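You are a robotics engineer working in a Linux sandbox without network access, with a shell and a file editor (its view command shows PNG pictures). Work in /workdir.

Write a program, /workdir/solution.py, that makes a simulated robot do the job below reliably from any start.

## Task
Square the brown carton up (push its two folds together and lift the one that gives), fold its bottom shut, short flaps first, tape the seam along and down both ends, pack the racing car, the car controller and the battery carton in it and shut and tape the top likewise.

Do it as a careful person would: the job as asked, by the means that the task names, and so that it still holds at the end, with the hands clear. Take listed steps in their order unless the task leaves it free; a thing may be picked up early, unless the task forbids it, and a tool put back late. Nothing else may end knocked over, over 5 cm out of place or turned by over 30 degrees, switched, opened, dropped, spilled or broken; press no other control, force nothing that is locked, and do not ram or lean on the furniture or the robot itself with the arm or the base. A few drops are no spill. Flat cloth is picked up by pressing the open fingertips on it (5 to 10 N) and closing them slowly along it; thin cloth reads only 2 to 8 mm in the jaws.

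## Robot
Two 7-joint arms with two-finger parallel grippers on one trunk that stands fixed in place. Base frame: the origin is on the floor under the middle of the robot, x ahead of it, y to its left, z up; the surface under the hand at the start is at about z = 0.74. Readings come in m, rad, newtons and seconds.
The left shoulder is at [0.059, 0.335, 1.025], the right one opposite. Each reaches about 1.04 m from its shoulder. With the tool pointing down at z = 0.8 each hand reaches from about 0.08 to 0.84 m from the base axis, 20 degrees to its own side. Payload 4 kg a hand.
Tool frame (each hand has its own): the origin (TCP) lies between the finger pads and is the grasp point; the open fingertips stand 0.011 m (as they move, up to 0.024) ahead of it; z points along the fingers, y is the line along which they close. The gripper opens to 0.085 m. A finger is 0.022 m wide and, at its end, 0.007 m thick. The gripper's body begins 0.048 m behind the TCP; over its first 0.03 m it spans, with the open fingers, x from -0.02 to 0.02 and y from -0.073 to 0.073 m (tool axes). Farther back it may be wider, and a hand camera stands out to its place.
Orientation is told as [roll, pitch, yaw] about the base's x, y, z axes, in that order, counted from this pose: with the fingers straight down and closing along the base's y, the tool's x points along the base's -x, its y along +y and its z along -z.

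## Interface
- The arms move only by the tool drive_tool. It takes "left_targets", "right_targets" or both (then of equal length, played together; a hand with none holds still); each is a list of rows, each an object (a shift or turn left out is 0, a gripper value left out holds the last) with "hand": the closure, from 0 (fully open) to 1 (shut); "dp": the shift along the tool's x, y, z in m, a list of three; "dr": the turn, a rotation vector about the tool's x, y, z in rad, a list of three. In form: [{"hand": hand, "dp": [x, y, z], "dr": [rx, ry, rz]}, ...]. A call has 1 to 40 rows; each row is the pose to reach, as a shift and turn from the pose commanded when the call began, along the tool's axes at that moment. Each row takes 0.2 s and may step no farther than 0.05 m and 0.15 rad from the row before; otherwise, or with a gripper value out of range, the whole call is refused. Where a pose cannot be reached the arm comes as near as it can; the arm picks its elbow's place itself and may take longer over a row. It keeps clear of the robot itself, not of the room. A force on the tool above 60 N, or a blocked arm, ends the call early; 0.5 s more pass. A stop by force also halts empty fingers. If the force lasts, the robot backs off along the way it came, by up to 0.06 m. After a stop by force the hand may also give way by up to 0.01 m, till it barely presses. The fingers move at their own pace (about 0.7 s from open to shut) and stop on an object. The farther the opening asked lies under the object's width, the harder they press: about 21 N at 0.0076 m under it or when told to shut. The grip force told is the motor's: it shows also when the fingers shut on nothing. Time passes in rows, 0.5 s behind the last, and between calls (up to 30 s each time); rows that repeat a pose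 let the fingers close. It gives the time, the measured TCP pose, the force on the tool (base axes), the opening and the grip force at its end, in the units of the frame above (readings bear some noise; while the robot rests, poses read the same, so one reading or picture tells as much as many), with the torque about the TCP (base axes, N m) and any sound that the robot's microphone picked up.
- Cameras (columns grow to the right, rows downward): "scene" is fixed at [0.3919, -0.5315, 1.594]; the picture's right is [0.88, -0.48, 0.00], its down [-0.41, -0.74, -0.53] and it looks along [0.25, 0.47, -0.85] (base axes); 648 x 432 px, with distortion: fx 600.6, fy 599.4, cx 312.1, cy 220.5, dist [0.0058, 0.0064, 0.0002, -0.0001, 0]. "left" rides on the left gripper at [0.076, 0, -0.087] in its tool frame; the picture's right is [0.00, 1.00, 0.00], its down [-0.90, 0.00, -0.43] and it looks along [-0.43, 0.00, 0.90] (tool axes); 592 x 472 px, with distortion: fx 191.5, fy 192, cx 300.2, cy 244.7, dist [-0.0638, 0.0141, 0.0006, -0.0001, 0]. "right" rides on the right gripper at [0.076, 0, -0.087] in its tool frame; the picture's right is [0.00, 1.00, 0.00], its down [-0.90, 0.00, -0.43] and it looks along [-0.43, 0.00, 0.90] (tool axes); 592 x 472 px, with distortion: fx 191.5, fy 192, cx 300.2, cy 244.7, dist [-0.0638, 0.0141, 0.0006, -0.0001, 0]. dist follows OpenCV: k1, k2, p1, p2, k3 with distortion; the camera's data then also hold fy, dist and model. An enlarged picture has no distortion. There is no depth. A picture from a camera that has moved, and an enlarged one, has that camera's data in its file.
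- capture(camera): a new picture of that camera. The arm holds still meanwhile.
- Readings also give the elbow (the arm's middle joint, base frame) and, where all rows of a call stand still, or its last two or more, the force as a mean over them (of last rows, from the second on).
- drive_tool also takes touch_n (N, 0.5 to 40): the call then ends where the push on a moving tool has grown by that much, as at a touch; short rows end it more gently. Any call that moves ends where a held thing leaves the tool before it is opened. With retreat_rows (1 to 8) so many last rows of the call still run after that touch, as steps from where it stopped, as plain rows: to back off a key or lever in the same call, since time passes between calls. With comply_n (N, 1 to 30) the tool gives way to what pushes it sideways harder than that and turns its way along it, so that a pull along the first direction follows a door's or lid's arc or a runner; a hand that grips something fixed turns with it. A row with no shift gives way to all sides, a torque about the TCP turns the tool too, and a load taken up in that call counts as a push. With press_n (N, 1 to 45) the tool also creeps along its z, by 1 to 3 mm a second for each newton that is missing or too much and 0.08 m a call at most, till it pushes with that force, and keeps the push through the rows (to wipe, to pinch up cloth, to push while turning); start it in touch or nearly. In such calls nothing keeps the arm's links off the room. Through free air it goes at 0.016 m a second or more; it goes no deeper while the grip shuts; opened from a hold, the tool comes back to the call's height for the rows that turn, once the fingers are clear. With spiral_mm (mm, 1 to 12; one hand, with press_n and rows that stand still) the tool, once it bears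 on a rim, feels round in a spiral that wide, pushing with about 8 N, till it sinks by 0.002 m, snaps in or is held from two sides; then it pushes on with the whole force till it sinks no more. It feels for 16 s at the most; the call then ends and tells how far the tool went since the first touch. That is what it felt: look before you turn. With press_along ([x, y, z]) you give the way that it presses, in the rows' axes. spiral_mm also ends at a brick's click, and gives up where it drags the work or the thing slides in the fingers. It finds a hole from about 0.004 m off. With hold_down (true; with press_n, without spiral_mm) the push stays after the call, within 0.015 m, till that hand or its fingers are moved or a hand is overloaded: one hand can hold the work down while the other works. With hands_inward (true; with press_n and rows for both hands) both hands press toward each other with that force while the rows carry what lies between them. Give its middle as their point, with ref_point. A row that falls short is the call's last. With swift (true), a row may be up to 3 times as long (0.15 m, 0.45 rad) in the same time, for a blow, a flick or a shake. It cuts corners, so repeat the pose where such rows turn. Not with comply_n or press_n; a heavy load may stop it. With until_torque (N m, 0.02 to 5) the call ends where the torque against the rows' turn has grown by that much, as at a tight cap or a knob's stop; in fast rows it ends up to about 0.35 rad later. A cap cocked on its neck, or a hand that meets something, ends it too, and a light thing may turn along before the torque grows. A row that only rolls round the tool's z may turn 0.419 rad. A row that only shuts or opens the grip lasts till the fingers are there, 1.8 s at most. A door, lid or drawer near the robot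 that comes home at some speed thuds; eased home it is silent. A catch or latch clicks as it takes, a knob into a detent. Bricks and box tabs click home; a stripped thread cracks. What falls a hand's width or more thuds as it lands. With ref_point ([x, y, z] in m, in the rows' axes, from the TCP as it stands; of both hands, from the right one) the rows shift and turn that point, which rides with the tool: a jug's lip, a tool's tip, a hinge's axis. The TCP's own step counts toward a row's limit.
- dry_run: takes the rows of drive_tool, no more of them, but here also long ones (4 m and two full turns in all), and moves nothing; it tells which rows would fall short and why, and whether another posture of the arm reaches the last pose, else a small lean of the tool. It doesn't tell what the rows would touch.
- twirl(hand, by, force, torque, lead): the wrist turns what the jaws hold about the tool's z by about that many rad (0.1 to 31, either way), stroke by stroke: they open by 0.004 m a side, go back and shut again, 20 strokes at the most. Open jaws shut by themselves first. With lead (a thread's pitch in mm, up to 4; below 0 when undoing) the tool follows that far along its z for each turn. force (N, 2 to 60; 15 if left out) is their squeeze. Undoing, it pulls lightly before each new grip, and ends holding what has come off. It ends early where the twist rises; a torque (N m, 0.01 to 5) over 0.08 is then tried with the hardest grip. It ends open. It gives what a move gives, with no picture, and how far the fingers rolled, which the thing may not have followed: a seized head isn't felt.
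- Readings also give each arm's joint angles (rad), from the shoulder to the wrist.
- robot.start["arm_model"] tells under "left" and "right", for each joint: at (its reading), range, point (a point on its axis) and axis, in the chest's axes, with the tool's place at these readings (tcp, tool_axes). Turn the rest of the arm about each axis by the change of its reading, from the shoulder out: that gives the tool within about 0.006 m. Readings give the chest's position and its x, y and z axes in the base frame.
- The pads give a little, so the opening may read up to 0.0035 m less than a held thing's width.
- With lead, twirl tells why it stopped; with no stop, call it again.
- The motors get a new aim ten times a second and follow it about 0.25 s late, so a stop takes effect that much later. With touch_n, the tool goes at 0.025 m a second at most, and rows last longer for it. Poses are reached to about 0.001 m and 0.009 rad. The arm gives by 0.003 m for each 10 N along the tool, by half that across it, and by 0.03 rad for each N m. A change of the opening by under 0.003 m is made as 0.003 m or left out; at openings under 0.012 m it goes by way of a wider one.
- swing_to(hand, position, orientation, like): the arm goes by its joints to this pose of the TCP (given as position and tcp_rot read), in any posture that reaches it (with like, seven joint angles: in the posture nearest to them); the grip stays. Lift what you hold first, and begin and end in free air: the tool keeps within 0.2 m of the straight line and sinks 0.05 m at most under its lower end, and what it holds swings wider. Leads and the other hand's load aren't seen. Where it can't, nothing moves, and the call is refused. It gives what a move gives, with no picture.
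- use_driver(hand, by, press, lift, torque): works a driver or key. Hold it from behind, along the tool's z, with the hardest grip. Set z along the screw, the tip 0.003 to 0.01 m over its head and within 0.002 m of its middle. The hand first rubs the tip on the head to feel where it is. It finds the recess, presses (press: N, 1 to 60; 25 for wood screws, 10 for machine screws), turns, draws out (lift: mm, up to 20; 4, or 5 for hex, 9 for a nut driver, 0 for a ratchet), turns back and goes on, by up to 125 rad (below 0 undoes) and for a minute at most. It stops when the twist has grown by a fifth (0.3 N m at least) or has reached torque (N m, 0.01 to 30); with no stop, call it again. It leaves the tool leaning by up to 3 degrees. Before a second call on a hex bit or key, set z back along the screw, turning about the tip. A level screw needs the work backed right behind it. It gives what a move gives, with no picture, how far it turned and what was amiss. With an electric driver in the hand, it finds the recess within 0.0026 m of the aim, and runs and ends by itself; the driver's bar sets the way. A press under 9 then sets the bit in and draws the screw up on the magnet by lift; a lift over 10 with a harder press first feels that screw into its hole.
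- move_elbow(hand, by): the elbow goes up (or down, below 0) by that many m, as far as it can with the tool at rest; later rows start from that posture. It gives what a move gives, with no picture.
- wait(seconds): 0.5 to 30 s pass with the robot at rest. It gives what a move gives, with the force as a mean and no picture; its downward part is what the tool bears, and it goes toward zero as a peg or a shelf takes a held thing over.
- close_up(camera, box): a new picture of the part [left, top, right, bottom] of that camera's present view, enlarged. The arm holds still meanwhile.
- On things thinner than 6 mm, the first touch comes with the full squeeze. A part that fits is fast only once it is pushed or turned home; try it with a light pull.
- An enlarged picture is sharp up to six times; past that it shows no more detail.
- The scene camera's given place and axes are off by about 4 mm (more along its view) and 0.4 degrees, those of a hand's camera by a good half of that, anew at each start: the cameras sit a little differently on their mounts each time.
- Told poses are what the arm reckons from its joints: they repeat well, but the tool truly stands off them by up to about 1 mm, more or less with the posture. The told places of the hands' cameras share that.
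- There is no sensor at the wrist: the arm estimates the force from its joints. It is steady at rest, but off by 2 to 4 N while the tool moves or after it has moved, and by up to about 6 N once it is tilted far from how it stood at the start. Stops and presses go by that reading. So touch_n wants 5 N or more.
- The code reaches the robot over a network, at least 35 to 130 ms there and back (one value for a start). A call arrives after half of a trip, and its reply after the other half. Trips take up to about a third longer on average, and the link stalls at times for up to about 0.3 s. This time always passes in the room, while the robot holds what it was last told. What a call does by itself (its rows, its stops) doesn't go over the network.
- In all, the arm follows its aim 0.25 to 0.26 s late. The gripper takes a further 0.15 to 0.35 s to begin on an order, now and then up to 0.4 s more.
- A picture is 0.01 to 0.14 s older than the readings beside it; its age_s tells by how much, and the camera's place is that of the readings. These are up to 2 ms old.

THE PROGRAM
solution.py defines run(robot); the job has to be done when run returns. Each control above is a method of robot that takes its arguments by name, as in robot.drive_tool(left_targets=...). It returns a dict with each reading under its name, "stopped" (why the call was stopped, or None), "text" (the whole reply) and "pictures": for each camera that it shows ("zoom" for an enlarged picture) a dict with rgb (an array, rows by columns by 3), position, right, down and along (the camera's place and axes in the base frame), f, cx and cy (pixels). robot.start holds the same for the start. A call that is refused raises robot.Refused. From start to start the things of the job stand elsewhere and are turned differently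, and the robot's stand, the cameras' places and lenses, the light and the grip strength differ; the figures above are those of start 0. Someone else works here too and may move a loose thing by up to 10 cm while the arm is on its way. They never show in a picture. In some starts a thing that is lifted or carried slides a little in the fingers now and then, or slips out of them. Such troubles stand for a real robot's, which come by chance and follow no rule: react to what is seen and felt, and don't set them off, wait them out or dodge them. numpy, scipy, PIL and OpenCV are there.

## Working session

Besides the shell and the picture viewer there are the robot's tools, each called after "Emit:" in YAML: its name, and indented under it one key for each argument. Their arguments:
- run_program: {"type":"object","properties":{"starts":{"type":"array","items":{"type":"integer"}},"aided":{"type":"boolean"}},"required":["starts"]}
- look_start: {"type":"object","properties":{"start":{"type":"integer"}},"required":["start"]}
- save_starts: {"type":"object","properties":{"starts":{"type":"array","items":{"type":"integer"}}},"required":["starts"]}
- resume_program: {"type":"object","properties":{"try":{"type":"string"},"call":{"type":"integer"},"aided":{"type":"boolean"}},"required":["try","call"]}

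Start 0 reads:
t: 0.0
left_position: [0.4318, 0.1583, 1.0772]
left_tcp_rot: [0.0, 0.0, 0.0]
left_wrist_force: [0.0, 0.0, 0.0]
left_moment: [0.0, 0.0, 0.0]
left_grip_width: 0.0853
left_grip_force: 0.1
left_joint angles: [-0.103, 0.316, -0.742, 1.466, 0.213, 1.442, 2.501]
left_elbow: [0.186, 0.35, 1.426]
right_position: [0.5071, -0.1959, 1.0221]
right_tcp_rot: [0.0, 0.0, 0.0]
right_wrist_force: [0.0, 0.0, 0.0]
right_moment: [0.0, 0.0, 0.0]
right_grip_width: 0.0853
right_grip_force: 0.1
right_joint angles: [-0.25, 0.548, -0.904, 1.414, 0.429, 1.386, 2.482]
right_elbow: [0.2661, -0.3909, 1.387]
chest position: [0.0001, -0.0001, 1.0248]
chest axes: [[1.0, 0.0, 0.0], [0.0, 1.0, 0.0], [0.0, 0.0, 1.0]]
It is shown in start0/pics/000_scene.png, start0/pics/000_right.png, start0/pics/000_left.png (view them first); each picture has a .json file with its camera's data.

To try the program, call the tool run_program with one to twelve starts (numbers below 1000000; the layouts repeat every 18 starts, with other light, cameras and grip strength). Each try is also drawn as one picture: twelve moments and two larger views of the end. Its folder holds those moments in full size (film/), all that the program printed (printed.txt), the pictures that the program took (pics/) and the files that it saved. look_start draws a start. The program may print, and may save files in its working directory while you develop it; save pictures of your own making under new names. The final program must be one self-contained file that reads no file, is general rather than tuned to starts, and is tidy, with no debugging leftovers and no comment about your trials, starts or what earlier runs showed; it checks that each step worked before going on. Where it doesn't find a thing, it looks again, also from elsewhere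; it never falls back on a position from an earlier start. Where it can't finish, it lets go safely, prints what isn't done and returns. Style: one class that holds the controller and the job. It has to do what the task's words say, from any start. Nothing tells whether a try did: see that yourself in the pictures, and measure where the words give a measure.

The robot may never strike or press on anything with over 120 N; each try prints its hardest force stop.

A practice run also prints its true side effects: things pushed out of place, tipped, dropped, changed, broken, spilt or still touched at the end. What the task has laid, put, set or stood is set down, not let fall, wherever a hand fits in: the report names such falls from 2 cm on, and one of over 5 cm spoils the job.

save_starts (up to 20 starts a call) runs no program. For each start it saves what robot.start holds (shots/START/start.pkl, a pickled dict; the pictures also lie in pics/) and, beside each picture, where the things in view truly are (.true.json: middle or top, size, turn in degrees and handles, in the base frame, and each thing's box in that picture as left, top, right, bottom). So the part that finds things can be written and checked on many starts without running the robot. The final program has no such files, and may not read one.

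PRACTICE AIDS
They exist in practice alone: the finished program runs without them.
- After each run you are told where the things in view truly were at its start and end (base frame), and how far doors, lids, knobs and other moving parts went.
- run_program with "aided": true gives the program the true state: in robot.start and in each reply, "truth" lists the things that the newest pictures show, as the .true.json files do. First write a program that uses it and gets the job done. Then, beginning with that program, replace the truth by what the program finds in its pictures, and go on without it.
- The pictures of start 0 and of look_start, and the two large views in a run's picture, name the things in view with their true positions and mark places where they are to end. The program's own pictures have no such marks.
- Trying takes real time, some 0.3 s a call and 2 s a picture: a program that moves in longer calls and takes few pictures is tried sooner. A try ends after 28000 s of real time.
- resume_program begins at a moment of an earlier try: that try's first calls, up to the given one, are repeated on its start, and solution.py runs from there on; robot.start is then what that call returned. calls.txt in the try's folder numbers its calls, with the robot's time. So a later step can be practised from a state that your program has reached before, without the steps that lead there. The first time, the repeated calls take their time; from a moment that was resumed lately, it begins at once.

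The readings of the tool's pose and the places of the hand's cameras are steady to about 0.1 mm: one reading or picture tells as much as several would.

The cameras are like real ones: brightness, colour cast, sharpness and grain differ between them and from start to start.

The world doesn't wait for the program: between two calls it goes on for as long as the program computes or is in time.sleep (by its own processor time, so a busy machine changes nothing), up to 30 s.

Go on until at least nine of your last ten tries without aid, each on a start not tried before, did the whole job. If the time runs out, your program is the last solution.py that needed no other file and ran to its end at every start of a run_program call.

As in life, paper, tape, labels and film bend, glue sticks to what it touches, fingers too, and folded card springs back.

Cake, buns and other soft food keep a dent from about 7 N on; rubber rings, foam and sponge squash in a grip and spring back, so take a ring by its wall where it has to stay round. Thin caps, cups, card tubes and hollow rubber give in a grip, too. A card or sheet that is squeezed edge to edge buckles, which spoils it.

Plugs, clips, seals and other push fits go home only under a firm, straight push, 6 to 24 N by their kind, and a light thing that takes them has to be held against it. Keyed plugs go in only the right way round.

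```bash
cd /workdir; ls -laR . | head -50; cat start0/pics/*.json; nproc; free -g; python3 -V
```

```text
.:
total 16
drwxr-xr-x  4 agent agent 4096 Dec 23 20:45 .
drwxr-xr-x 22 root  root  4096 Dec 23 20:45 ..
drwxr-xr-x  2 agent agent 4096 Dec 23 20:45 pics
drwxr-xr-x  3 agent agent 4096 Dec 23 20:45 start0

./pics:
total 8
drwxr-xr-x 2 agent agent 4096 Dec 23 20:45 .
drwxr-xr-x 4 agent agent 4096 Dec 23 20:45 ..

./start0:
total 12
drwxr-xr-x 3 agent agent 4096 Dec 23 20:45 .
drwxr-xr-x 4 agent agent 4096 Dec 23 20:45 ..
drwxr-xr-x 2 agent agent 4096 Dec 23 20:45 pics

./start0/pics:
total 1284
drwxr-xr-x 2 agent agent   4096 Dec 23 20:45 .
drwxr-xr-x 3 agent agent   4096 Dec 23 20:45 ..
-rw-r--r-- 1 agent agent    272 Jan  1  1970 000_left.json
-rw-r--r-- 1 agent agent 433062 Jan  1  1970 000_left.png
-rw-r--r-- 1 agent agent    275 Jan  1  1970 000_right.json
-rw-r--r-- 1 agent agent 418216 Jan  1  1970 000_right.png
-rw-r--r-- 1 agent agent    276 Jan  1  1970 000_scene.json
-rw-r--r-- 1 agent agent 437022 Jan  1  1970 000_scene.png
{"position": [0.3563, 0.1566, 1.1655], "right": [-0.0002, 1.0, -0.0001], "down": [0.9027, 0.0002, 0.4304], "along": [0.4304, -0.0, -0.9027], "f": 191.5, "cx": 300.2, "cy": 244.7, "fy": 192.0, "dist": [-0.0638, 0.0141, 0.0006, -0.0001, 0], "model": "radial", "age_s": 0.03}{"position": [0.4308, -0.1964, 1.1084], "right": [0.0003, 1.0, 0.0007], "down": [0.9027, -0.0006, 0.4303], "along": [0.4303, 0.0004, -0.9027], "f": 191.5, "cx": 300.2, "cy": 244.7, "fy": 192.0, "dist": [-0.0638, 0.0141, 0.0006, -0.0001, 0], "model": "radial", "age_s": 0.044}{"position": [0.3919, -0.5315, 1.594], "right": [0.8782, -0.4783, 0.0], "down": [-0.4057, -0.7448, -0.5298], "along": [0.2534, 0.4652, -0.8481], "f": 600.6, "cx": 312.1, "cy": 220.5, "fy": 599.4, "dist":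 [0.0058, 0.0064, 0.0002, -0.0001, 0], "model": "radial", "age_s": 0.088}2
               total        used        free      shared  buff/cache   available
Mem:               3           0           3           0           0           3
Swap:              0           0           0
Python 3.13.15
```

View /workdir/start0/pics/000_scene.png

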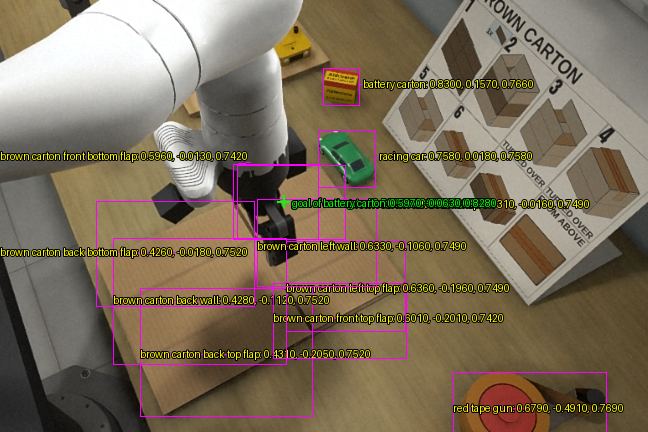

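View /workdir/start0/pics/000_right.png

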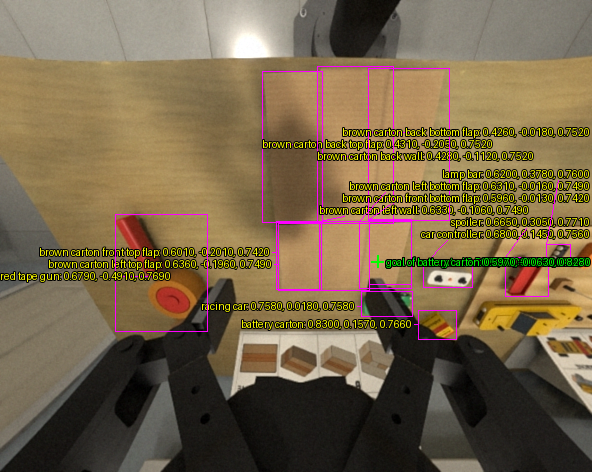

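View /workdir/start0/pics/000_left.png

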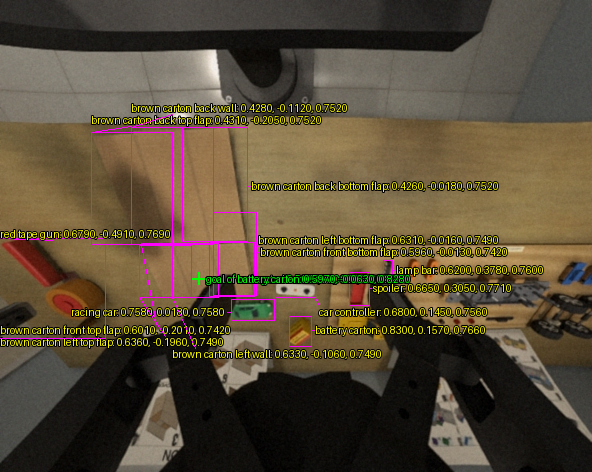

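Emit:
save_starts:
  starts: [0,1,2,3,4,5,6,7,8,9,10,11,12,13,14,15,16,17]

```text
shots/0: start.pkl, pics/000_scene.true.json, pics/000_right.true.json, pics/000_left.true.json
shots/1: start.pkl, pics/000_scene.true.json, pics/000_right.true.json, pics/000_left.true.json
shots/2: start.pkl, pics/000_scene.true.json, pics/000_right.true.json, pics/000_left.true.json
shots/3: start.pkl, pics/000_scene.true.json, pics/000_right.true.json, pics/000_left.true.json
shots/4: start.pkl, pics/000_scene.true.json, pics/000_right.true.json, pics/000_left.true.json
shots/5: start.pkl, pics/000_scene.true.json, pics/000_right.true.json, pics/000_left.true.json
shots/6: start.pkl, pics/000_scene.true.json, pics/000_right.true.json, pics/000_left.true.json
shots/7: start.pkl, pics/000_scene.true.json, pics/000_right.true.json, pics/000_left.true.json
shots/8: start.pkl, pics/000_scene.true.json, pics/000_right.true.json, pics/000_left.true.json
shots/9: start.pkl, pics/000_scene.true.json, pics/000_right.true.json, pics/000_left.true.json
shots/10: start.pkl, pics/000_scene.true.json, pics/000_right.true.json, pics/000_left.true.json
shots/11: start.pkl, pics/000_scene.true.json, pics/000_right.true.json, pics/000_left.true.json
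shots/12: start.pkl, pics/000_scene.true.json, pics/000_right.true.json, pics/000_left.true.json
shots/13: start.pkl, pics/000_scene.true.json, pics/000_right.true.json, pics/000_left.true.json
shots/14: start.pkl, pics/000_scene.true.json, pics/000_right.true.json, pics/000_left.true.json
shots/15: start.pkl, pics/000_scene.true.json, pics/000_right.true.json, pics/000_left.true.json
shots/16: start.pkl, pics/000_scene.true.json, pics/000_right.true.json, pics/000_left.true.json
shots/17: start.pkl, pics/000_scene.true.json, pics/000_right.true.json, pics/000_left.true.json
```

```bash
cd /workdir; ls shots/0 shots/0/pics; for c in scene right left; do echo $c; python3 -c "
import json
d=json.load(open('shots/0/pics/000_$c.true.json'))
print(type(d))
for x in (d if isinstance(d,list) else d.items()): print(x)
"; done; python3 -c "
import pickle
d=pickle.load(open('shots/0/start.pkl','rb'))
for k,v in d.items():
    if k=='pictures':
        for c,p in v.items(): print(c,{a:(b.shape if a=='rgb' else b) for a,b in p.items()})
    else: print(k,':',v)
"
```

```text
shots/0:
pics
start.pkl

shots/0/pics:
000_left.json
000_left.png
000_left.true.json
000_right.json
000_right.png
000_right.true.json
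000_scene.json
000_scene.png
000_scene.true.json
scene
<class 'dict'>
('time_s', 0.0)
('things', [{'name': 'racing car', 'centre': [0.758, 0.018, 0.758], 'size': [0.122, 0.055, 0.036], 'yaw': 94.0, 'tilt': 0, 'foot_top_z': [0.74, 0.776], 'box': [318, 130, 375, 187]}, {'name': 'brown carton inside', 'top': [0.597, -0.063, 0.828], 'size': [0.228, 0.158], 'yaw': -178.0}, {'name': 'car controller', 'centre': [0.68, 0.145, 0.756], 'size': [0.104, 0.038, 0.032], 'yaw': -96.0, 'tilt': 0, 'foot_top_z': [0.74, 0.772]}, {'name': 'battery carton', 'centre': [0.83, 0.157, 0.766], 'size': [0.06, 0.032, 0.053], 'yaw': -42.0, 'tilt': 0, 'foot_top_z': [0.74, 0.793], 'box': [323, 68, 359, 105]}, {'name': 'brown carton back top flap', 'centre': [0.431, -0.205, 0.752], 'handles': [[0.432, -0.24, 0.752]], 'moves': 'turns', 'axis': [1.0, 0.03, 0.0], 'pivot': [0.43, -0.162, 0.752], 'now': 0.0, 'shut_open': [90.0, 0.0], 'box': [140, 288, 312, 416]}, {'name': 'brown carton back wall', 'centre': [0.428, -0.112, 0.752], 'moves': 'turns', 'axis': [-0.03, 1.0, 0.0], 'pivot': [0.308, -0.115, 0.75], 'now': 178.0, 'shut_open': [90.0, 0.0], 'box': [113, 238, 286, 364]}, {'name': 'brown carton front top flap', 'centre': [0.601, -0.201, 0.742], 'handles': [[0.602, -0.236, 0.742]], 'moves': 'turns', 'axis': [-1.0, -0.03, 0.0], 'pivot': [0.6, -0.158, 0.742], 'now': 0.0, 'shut_open': [90.0, 0.0], 'box': [273, 283, 406, 358]}, {'name': 'brown carton left top flap', 'centre': [0.636, -0.196, 0.749], 'handles': [[0.637, -0.231, 0.749]], 'moves': 'turns', 'axis': [1.0, 0.03, -0.03], 'pivot': [0.635, -0.153, 0.749], 'now': 0.0, 'shut_open': [90.0, 0.0], 'box': [286, 241, 405, 331]}, {'name': 'brown carton left wall', 'centre': [0.633, -0.106, 0.749], 'moves': 'turns', 'axis': [-0.03, 1.0, 0.0], 'pivot': [0.548,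 -0.108, 0.75], 'now': 2.0, 'shut_open': [90.0, 0.0], 'box': [257, 199, 376, 286]}, {'name': 'brown carton back bottom flap', 'centre': [0.426, -0.018, 0.752], 'handles': [[0.386, 0.016, 0.752]], 'moves': 'turns', 'axis': [-1.0, -0.03, 0.0], 'pivot': [0.427, -0.061, 0.752], 'now': 0.0, 'shut_open': [90.0, 0.0], 'box': [96, 201, 254, 306]}, {'name': 'brown carton front bottom flap', 'centre': [0.596, -0.013, 0.742], 'handles': [[0.634, 0.022, 0.742]], 'moves': 'turns', 'axis': [1.0, 0.03, 0.0], 'pivot': [0.597, -0.056, 0.742], 'now': 0.0, 'shut_open': [90.0, 0.0], 'box': [233, 164, 318, 239]}, {'name': 'brown carton left bottom flap', 'centre': [0.631, -0.016, 0.749], 'handles': [[0.603, 0.018, 0.75]], 'moves': 'turns', 'axis': [-1.0, -0.03, 0.03], 'pivot': [0.632, -0.059, 0.749], 'now': 0.0, 'shut_open': [90.0, 0.0], 'box': [237, 165, 345, 239]}, {'name': 'spoiler', 'centre': [0.665, 0.305, 0.771], 'size': [0.034, 0.092, 0.034], 'yaw': -90.0, 'tilt': 0, 'foot_top_z': [0.754, 0.788]}, {'name': 'lamp bar', 'centre': [0.62, 0.378, 0.76], 'size': [0.012, 0.05, 0.012], 'yaw': -90.0, 'tilt': 0, 'foot_top_z': [0.754, 0.766]}, {'name': 'red tape gun', 'centre': [0.679, -0.491, 0.769], 'size': [0.307, 0.125, 0.058], 'yaw': 10.0, 'tilt': 0, 'foot_top_z': [0.74, 0.798], 'handles': [[0.59, -0.524, 0.769]], 'box': [453, 372, 606, 448]}])
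right
<class 'dict'>
('time_s', 0.0)
('things', [{'name': 'racing car', 'centre': [0.758, 0.018, 0.758], 'size': [0.122, 0.055, 0.036], 'yaw': 94.0, 'tilt': 0, 'foot_top_z': [0.74, 0.776], 'box': [361, 291, 412, 316]}, {'name': 'brown carton inside', 'top': [0.597, -0.063, 0.828], 'size': [0.228, 0.158], 'yaw': -178.0}, {'name': 'car controller', 'centre': [0.68, 0.145, 0.756], 'size': [0.104, 0.038, 0.032], 'yaw': -96.0, 'tilt': 0, 'foot_top_z': [0.74, 0.772], 'box': [423, 265, 472, 287]}, {'name': 'battery carton', 'centre': [0.83, 0.157, 0.766], 'size': [0.06, 0.032, 0.053], 'yaw': -42.0, 'tilt': 0, 'foot_top_z': [0.74, 0.793], 'box': [418, 310, 456, 339]}, {'name': 'brown carton back top flap', 'centre': [0.431, -0.205, 0.752], 'handles': [[0.432, -0.24, 0.752]], 'moves': 'turns', 'axis': [1.0, 0.03, 0.0], 'pivot': [0.43, -0.162, 0.752], 'now': 0.0, 'shut_open': [90.0, 0.0], 'box': [262, 71, 322, 222]}, {'name': 'brown carton back wall', 'centre': [0.428, -0.112, 0.752], 'moves': 'turns', 'axis': [-0.03, 1.0, 0.0], 'pivot': [0.308, -0.115, 0.75], 'now': 178.0, 'shut_open': [90.0, 0.0], 'box': [317, 66, 393, 223]}, {'name': 'brown carton front top flap', 'centre': [0.601, -0.201, 0.742], 'handles': [[0.602, -0.236, 0.742]], 'moves': 'turns', 'axis': [-1.0, -0.03, 0.0], 'pivot': [0.6, -0.158, 0.742], 'now': 0.0, 'shut_open': [90.0, 0.0], 'box': [276, 221, 319, 289]}, {'name': 'brown carton left top flap', 'centre': [0.636, -0.196, 0.749], 'handles': [[0.637, -0.231, 0.749]], 'moves': 'turns', 'axis': [1.0, 0.03, -0.03], 'pivot': [0.635, -0.153, 0.749], 'now': 0.0, 'shut_open': [90.0, 0.0], 'box': [278, 223, 321, 290]}, {'name': 'brown carton left wall', 'centre': [0.633, -0.106, 0.749], 'moves': 'turns', 'axis': [-0.03, 1.0, 0.0], 'pivot': [0.548, -0.108, 0.75], 'now':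 2.0, 'shut_open': [90.0, 0.0], 'box': [319, 221, 369, 290]}, {'name': 'brown carton back bottom flap', 'centre': [0.426, -0.018, 0.752], 'handles': [[0.386, 0.016, 0.752]], 'moves': 'turns', 'axis': [-1.0, -0.03, 0.0], 'pivot': [0.427, -0.061, 0.752], 'now': 0.0, 'shut_open': [90.0, 0.0], 'box': [368, 68, 449, 220]}, {'name': 'brown carton front bottom flap', 'centre': [0.596, -0.013, 0.742], 'handles': [[0.634, 0.022, 0.742]], 'moves': 'turns', 'axis': [1.0, 0.03, 0.0], 'pivot': [0.597, -0.056, 0.742], 'now': 0.0, 'shut_open': [90.0, 0.0], 'box': [369, 219, 411, 284]}, {'name': 'brown carton left bottom flap', 'centre': [0.631, -0.016, 0.749], 'handles': [[0.603, 0.018, 0.75]], 'moves': 'turns', 'axis': [-1.0, -0.03, 0.03], 'pivot': [0.632, -0.059, 0.749], 'now': 0.0, 'shut_open': [90.0, 0.0], 'box': [359, 221, 411, 288]}, {'name': 'spoiler', 'centre': [0.665, 0.305, 0.771], 'size': [0.034, 0.092, 0.034], 'yaw': -90.0, 'tilt': 0, 'foot_top_z': [0.754, 0.788], 'box': [505, 257, 548, 296]}, {'name': 'lamp bar', 'centre': [0.62, 0.378, 0.76], 'size': [0.012, 0.05, 0.012], 'yaw': -90.0, 'tilt': 0, 'foot_top_z': [0.754, 0.766], 'box': [546, 244, 570, 266]}, {'name': 'red tape gun', 'centre': [0.679, -0.491, 0.769], 'size': [0.307, 0.125, 0.058], 'yaw': 10.0, 'tilt': 0, 'foot_top_z': [0.74, 0.798], 'handles': [[0.59, -0.524, 0.769]], 'box': [115, 214, 207, 331]}])
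left
<class 'dict'>
('time_s', 0.0)
('things', [{'name': 'racing car', 'centre': [0.758, 0.018, 0.758], 'size': [0.122, 0.055, 0.036], 'yaw': 94.0, 'tilt': 0, 'foot_top_z': [0.74, 0.776], 'box': [231, 299, 274, 320]}, {'name': 'brown carton inside', 'top': [0.597, -0.063, 0.828], 'size': [0.228, 0.158], 'yaw': -178.0}, {'name': 'car controller', 'centre': [0.68, 0.145, 0.756], 'size': [0.104, 0.038, 0.032], 'yaw': -96.0, 'tilt': 0, 'foot_top_z': [0.74, 0.772], 'box': [275, 278, 315, 297]}, {'name': 'battery carton', 'centre': [0.83, 0.157, 0.766], 'size': [0.06, 0.032, 0.053], 'yaw': -42.0, 'tilt': 0, 'foot_top_z': [0.74, 0.793], 'box': [289, 316, 311, 346]}, {'name': 'brown carton back top flap', 'centre': [0.431, -0.205, 0.752], 'handles': [[0.432, -0.24, 0.752]], 'moves': 'turns', 'axis': [1.0, 0.03, 0.0], 'pivot': [0.43, -0.162, 0.752], 'now': 0.0, 'shut_open': [90.0, 0.0], 'box': [91, 132, 172, 244]}, {'name': 'brown carton back wall', 'centre': [0.428, -0.112, 0.752], 'moves': 'turns', 'axis': [-0.03, 1.0, 0.0], 'pivot': [0.308, -0.115, 0.75], 'now': 178.0, 'shut_open': [90.0, 0.0], 'box': [131, 127, 213, 244]}, {'name': 'brown carton front top flap', 'centre': [0.601, -0.201, 0.742], 'handles': [[0.602, -0.236, 0.742]], 'moves': 'turns', 'axis': [-1.0, -0.03, 0.0], 'pivot': [0.6, -0.158, 0.742], 'now': 0.0, 'shut_open': [90.0, 0.0], 'box': [141, 243, 172, 245]}, {'name': 'brown carton left top flap', 'centre': [0.636, -0.196, 0.749], 'handles': [[0.637, -0.231, 0.749]], 'moves': 'turns', 'axis': [1.0, 0.03, -0.03], 'pivot': [0.635, -0.153, 0.749], 'now': 0.0, 'shut_open': [90.0, 0.0], 'box': [139, 245, 191, 297]}, {'name': 'brown carton left wall', 'centre': [0.633, -0.106, 0.749], 'moves': 'turns', 'axis': [-0.03, 1.0, 0.0], 'pivot': [0.548, -0.108, 0.75], 'now':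 2.0, 'shut_open': [90.0, 0.0], 'box': [172, 243, 218, 297]}, {'name': 'brown carton back bottom flap', 'centre': [0.426, -0.018, 0.752], 'handles': [[0.386, 0.016, 0.752]], 'moves': 'turns', 'axis': [-1.0, -0.03, 0.0], 'pivot': [0.427, -0.061, 0.752], 'now': 0.0, 'shut_open': [90.0, 0.0], 'box': [182, 127, 247, 241]}, {'name': 'brown carton front bottom flap', 'centre': [0.596, -0.013, 0.742], 'handles': [[0.634, 0.022, 0.742]], 'moves': 'turns', 'axis': [1.0, 0.03, 0.0], 'pivot': [0.597, -0.056, 0.742], 'now': 0.0, 'shut_open': [90.0, 0.0], 'box': [213, 212, 256, 295]}, {'name': 'brown carton left bottom flap', 'centre': [0.631, -0.016, 0.749], 'handles': [[0.603, 0.018, 0.75]], 'moves': 'turns', 'axis': [-1.0, -0.03, 0.03], 'pivot': [0.632, -0.059, 0.749], 'now': 0.0, 'shut_open': [90.0, 0.0], 'box': [209, 242, 254, 296]}, {'name': 'spoiler', 'centre': [0.665, 0.305, 0.771], 'size': [0.034, 0.092, 0.034], 'yaw': -90.0, 'tilt': 0, 'foot_top_z': [0.754, 0.788], 'box': [349, 272, 369, 305]}, {'name': 'lamp bar', 'centre': [0.62, 0.378, 0.76], 'size': [0.012, 0.05, 0.012], 'yaw': -90.0, 'tilt': 0, 'foot_top_z': [0.754, 0.766], 'box': [383, 260, 392, 279]}, {'name': 'red tape gun', 'centre': [0.679, -0.491, 0.769], 'size': [0.307, 0.125, 0.058], 'yaw': 10.0, 'tilt': 0, 'foot_top_z': [0.74, 0.798], 'handles': [[0.59, -0.524, 0.769]], 'box': [-1, 238, 105, 338]}])
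stopped : None
text : t: 0.0
left_position: [0.4318, 0.1583, 1.0772]
left_tcp_rot: [0.0, 0.0, 0.0]
left_wrist_force: [0.0, 0.0, 0.0]
left_moment: [0.0, 0.0, 0.0]
left_grip_width: 0.0853
left_grip_force: 0.1
left_joint angles: [-0.103, 0.316, -0.742, 1.466, 0.213, 1.442, 2.501]
left_elbow: [0.186, 0.35, 1.426]
right_position: [0.5071, -0.1959, 1.0221]
right_tcp_rot: [0.0, 0.0, 0.0]
right_wrist_force: [0.0, 0.0, 0.0]
right_moment: [0.0, 0.0, 0.0]
right_grip_width: 0.0853
right_grip_force: 0.1
right_joint angles: [-0.25, 0.548, -0.904, 1.414, 0.429, 1.386, 2.482]
right_elbow: [0.2661, -0.3909, 1.387]
chest position: [0.0001, -0.0001, 1.0248]
chest axes: [[1.0, 0.0, 0.0], [0.0, 1.0, 0.0], [0.0, 0.0, 1.0]]
t : 0.0
left_position : [0.4318, 0.1583, 1.0772]
left_tcp_rot : [0.0, 0.0, 0.0]
left_wrist_force : [0.0, 0.0, 0.0]
left_moment : [0.0, 0.0, 0.0]
left_grip_width : 0.0853
left_grip_force : 0.1
left_joint angles : [-0.103, 0.316, -0.742, 1.466, 0.213, 1.442, 2.501]
left_elbow : [0.186, 0.35, 1.426]
right_position : [0.5071, -0.1959, 1.0221]
right_tcp_rot : [0.0, 0.0, 0.0]
right_wrist_force : [0.0, 0.0, 0.0]
right_moment : [0.0, 0.0, 0.0]
right_grip_width : 0.0853
right_grip_force : 0.1
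right_joint angles : [-0.25, 0.548, -0.904, 1.414, 0.429, 1.386, 2.482]
right_elbow : [0.2661, -0.3909, 1.387]
chest position : [0.0001, -0.0001, 1.0248]
chest axes : [[1.0, 0.0, 0.0], [0.0, 1.0, 0.0], [0.0, 0.0, 1.0]]
scene {'position': array([ 0.3919, -0.5315,  1.594 ]), 'right': array([ 0.8782, -0.4783,  0.    ]), 'down': array([-0.4057, -0.7448, -0.5298]), 'along': array([ 0.2534,  0.4652, -0.8481]), 'f': 600.6, 'cx': 312.1, 'cy': 220.5, 'fy': 599.4, 'dist': array([ 0.0058,  0.0064,  0.0002, -0.0001,  0.    ]), 'model': 'radial', 'age_s': 0.088, 'rgb': (432, 648, 3)}
right {'position': array([ 0.4308, -0.1964,  1.1084]), 'right': array([3.e-04, 1.e+00, 7.e-04]), 'down': array([ 9.027e-01, -6.000e-04,  4.303e-01]), 'along': array([ 4.303e-01,  4.000e-04, -9.027e-01]), 'f': 191.5, 'cx': 300.2, 'cy': 244.7, 'fy': 192.0, 'dist': array([-0.0638,  0.0141,  0.0006, -0.0001,  0.    ]), 'model': 'radial', 'age_s': 0.044, 'rgb': (472, 592, 3)}
left {'position': array([0.3563, 0.1566, 1.1655]), 'right': array([-2.e-04,  1.e+00, -1.e-04]), 'down': array([9.027e-01, 2.000e-04, 4.304e-01]), 'along': array([ 0.4304, -0.    , -0.9027]), 'f': 191.5, 'cx': 300.2, 'cy': 244.7, 'fy': 192.0, 'dist': array([-0.0638,  0.0141,  0.0006, -0.0001,  0.    ]), 'model': 'radial', 'age_s': 0.03, 'rgb': (472, 592, 3)}
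arm_model : {'left': {'at': [-0.10332, 0.3166, -0.74107, 1.46573, 0.21345, 1.44094, 2.50088], 'range': [[-3.05433, 3.05433], [-2.19911, 2.19911], [-3.05433, 3.05433], [0.03491, 2.53073], [-3.05433, 3.05433], [-2.04204, 2.04204], [-3.05433, 3.05433]], 'point': [[0.06, 0.33, -0.1284], [0.0594, 0.3353, 0.0], [0.124, 0.3484, 0.1999], [0.1855, 0.3501, 0.4012], [0.3477, 0.2215, 0.3757], [0.4318, 0.1586, 0.362], [0.4318, 0.1584, 0.1946]], 'axis': [[0.0, 0.0, -1.0], [-0.1031, 0.9947, 0.0], [0.3097, 0.0321, 0.9503], [0.5621, 0.7999, -0.2102], [0.7952, -0.5926, -0.1288], [0.5975, 0.8019, -0.0001], [0.0005, -0.0005, -1.0]], 'slides': [False, False, False, False, False, False, False], 'tcp': [0.4319, 0.1583, 0.0525], 'tool_axes': [[-1.0, -0.0004, -0.0005], [-0.0004, 1.0, -0.0005], [0.0005, -0.0005, -1.0]]}, 'right': {'at': [-0.25028, 0.54751, -0.90443, 1.41302, 0.429, 1.38562, 2.48133], 'range': [[-3.05433, 3.05433], [-2.19911, 2.19911], [-3.05433, 3.05433], [0.03491, 2.53073], [-3.05433, 3.05433], [-2.04204, 2.04204], [-3.05433, 3.05433]], 'point': [[0.06, -0.33, -0.1284], [0.0587, -0.3352, 0.0], [0.1632, -0.3685, 0.1796], [0.2662, -0.3907, 0.3619], [0.4248, -0.2602, 0.3262], [0.507, -0.1962, 0.3067], [0.5069, -0.196, 0.1392]], 'axis': [[0.0, 0.0, 1.0], [0.2476, 0.9689, 0.0], [-0.5044, 0.1289, -0.8538], [-0.4971, 0.7651, 0.4092], [-0.7765, -0.6028, 0.1837], [-0.6132, 0.7899, 0.0003], [-0.0001, -0.0005, 1.0]], 'slides': [False, False, False, False, False, False, False], 'tcp': [0.5069, -0.1959, -0.0028], 'tool_axes': [[-1.0, 0.0002, -0.0001], [0.0002, 1.0, 0.0005], [0.0001, 0.0005, -1.0]]}}
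```

```bash
cd /workdir; mkdir -p tmp; python3 -c "
from PIL import Image
import pickle
for name,rng in (('a',range(0,9)),('b',range(9,18))):
    W=Image.new('RGB',(648*3,432*3))
    for i,s in enumerate(rng):
        d=pickle.load(open(f'shots/{s}/start.pkl','rb'))
        W.paste(Image.fromarray(d['pictures']['scene']['rgb']),((i%3)*648,(i//3)*432))
    W.save(f'tmp/scene_{name}.png')
    W=Image.new('RGB',(592*3,472*3))
    for i,s in enumerate(rng):
        d=pickle.load(open(f'shots/{s}/start.pkl','rb'))
        W.paste(Image.fromarray(d['pictures']['right']['rgb']),((i%3)*592,(i//3)*472))
    W.save(f'tmp/right_{name}.png')
"; pip list 2>/dev/null
```

```text
(no output)
```

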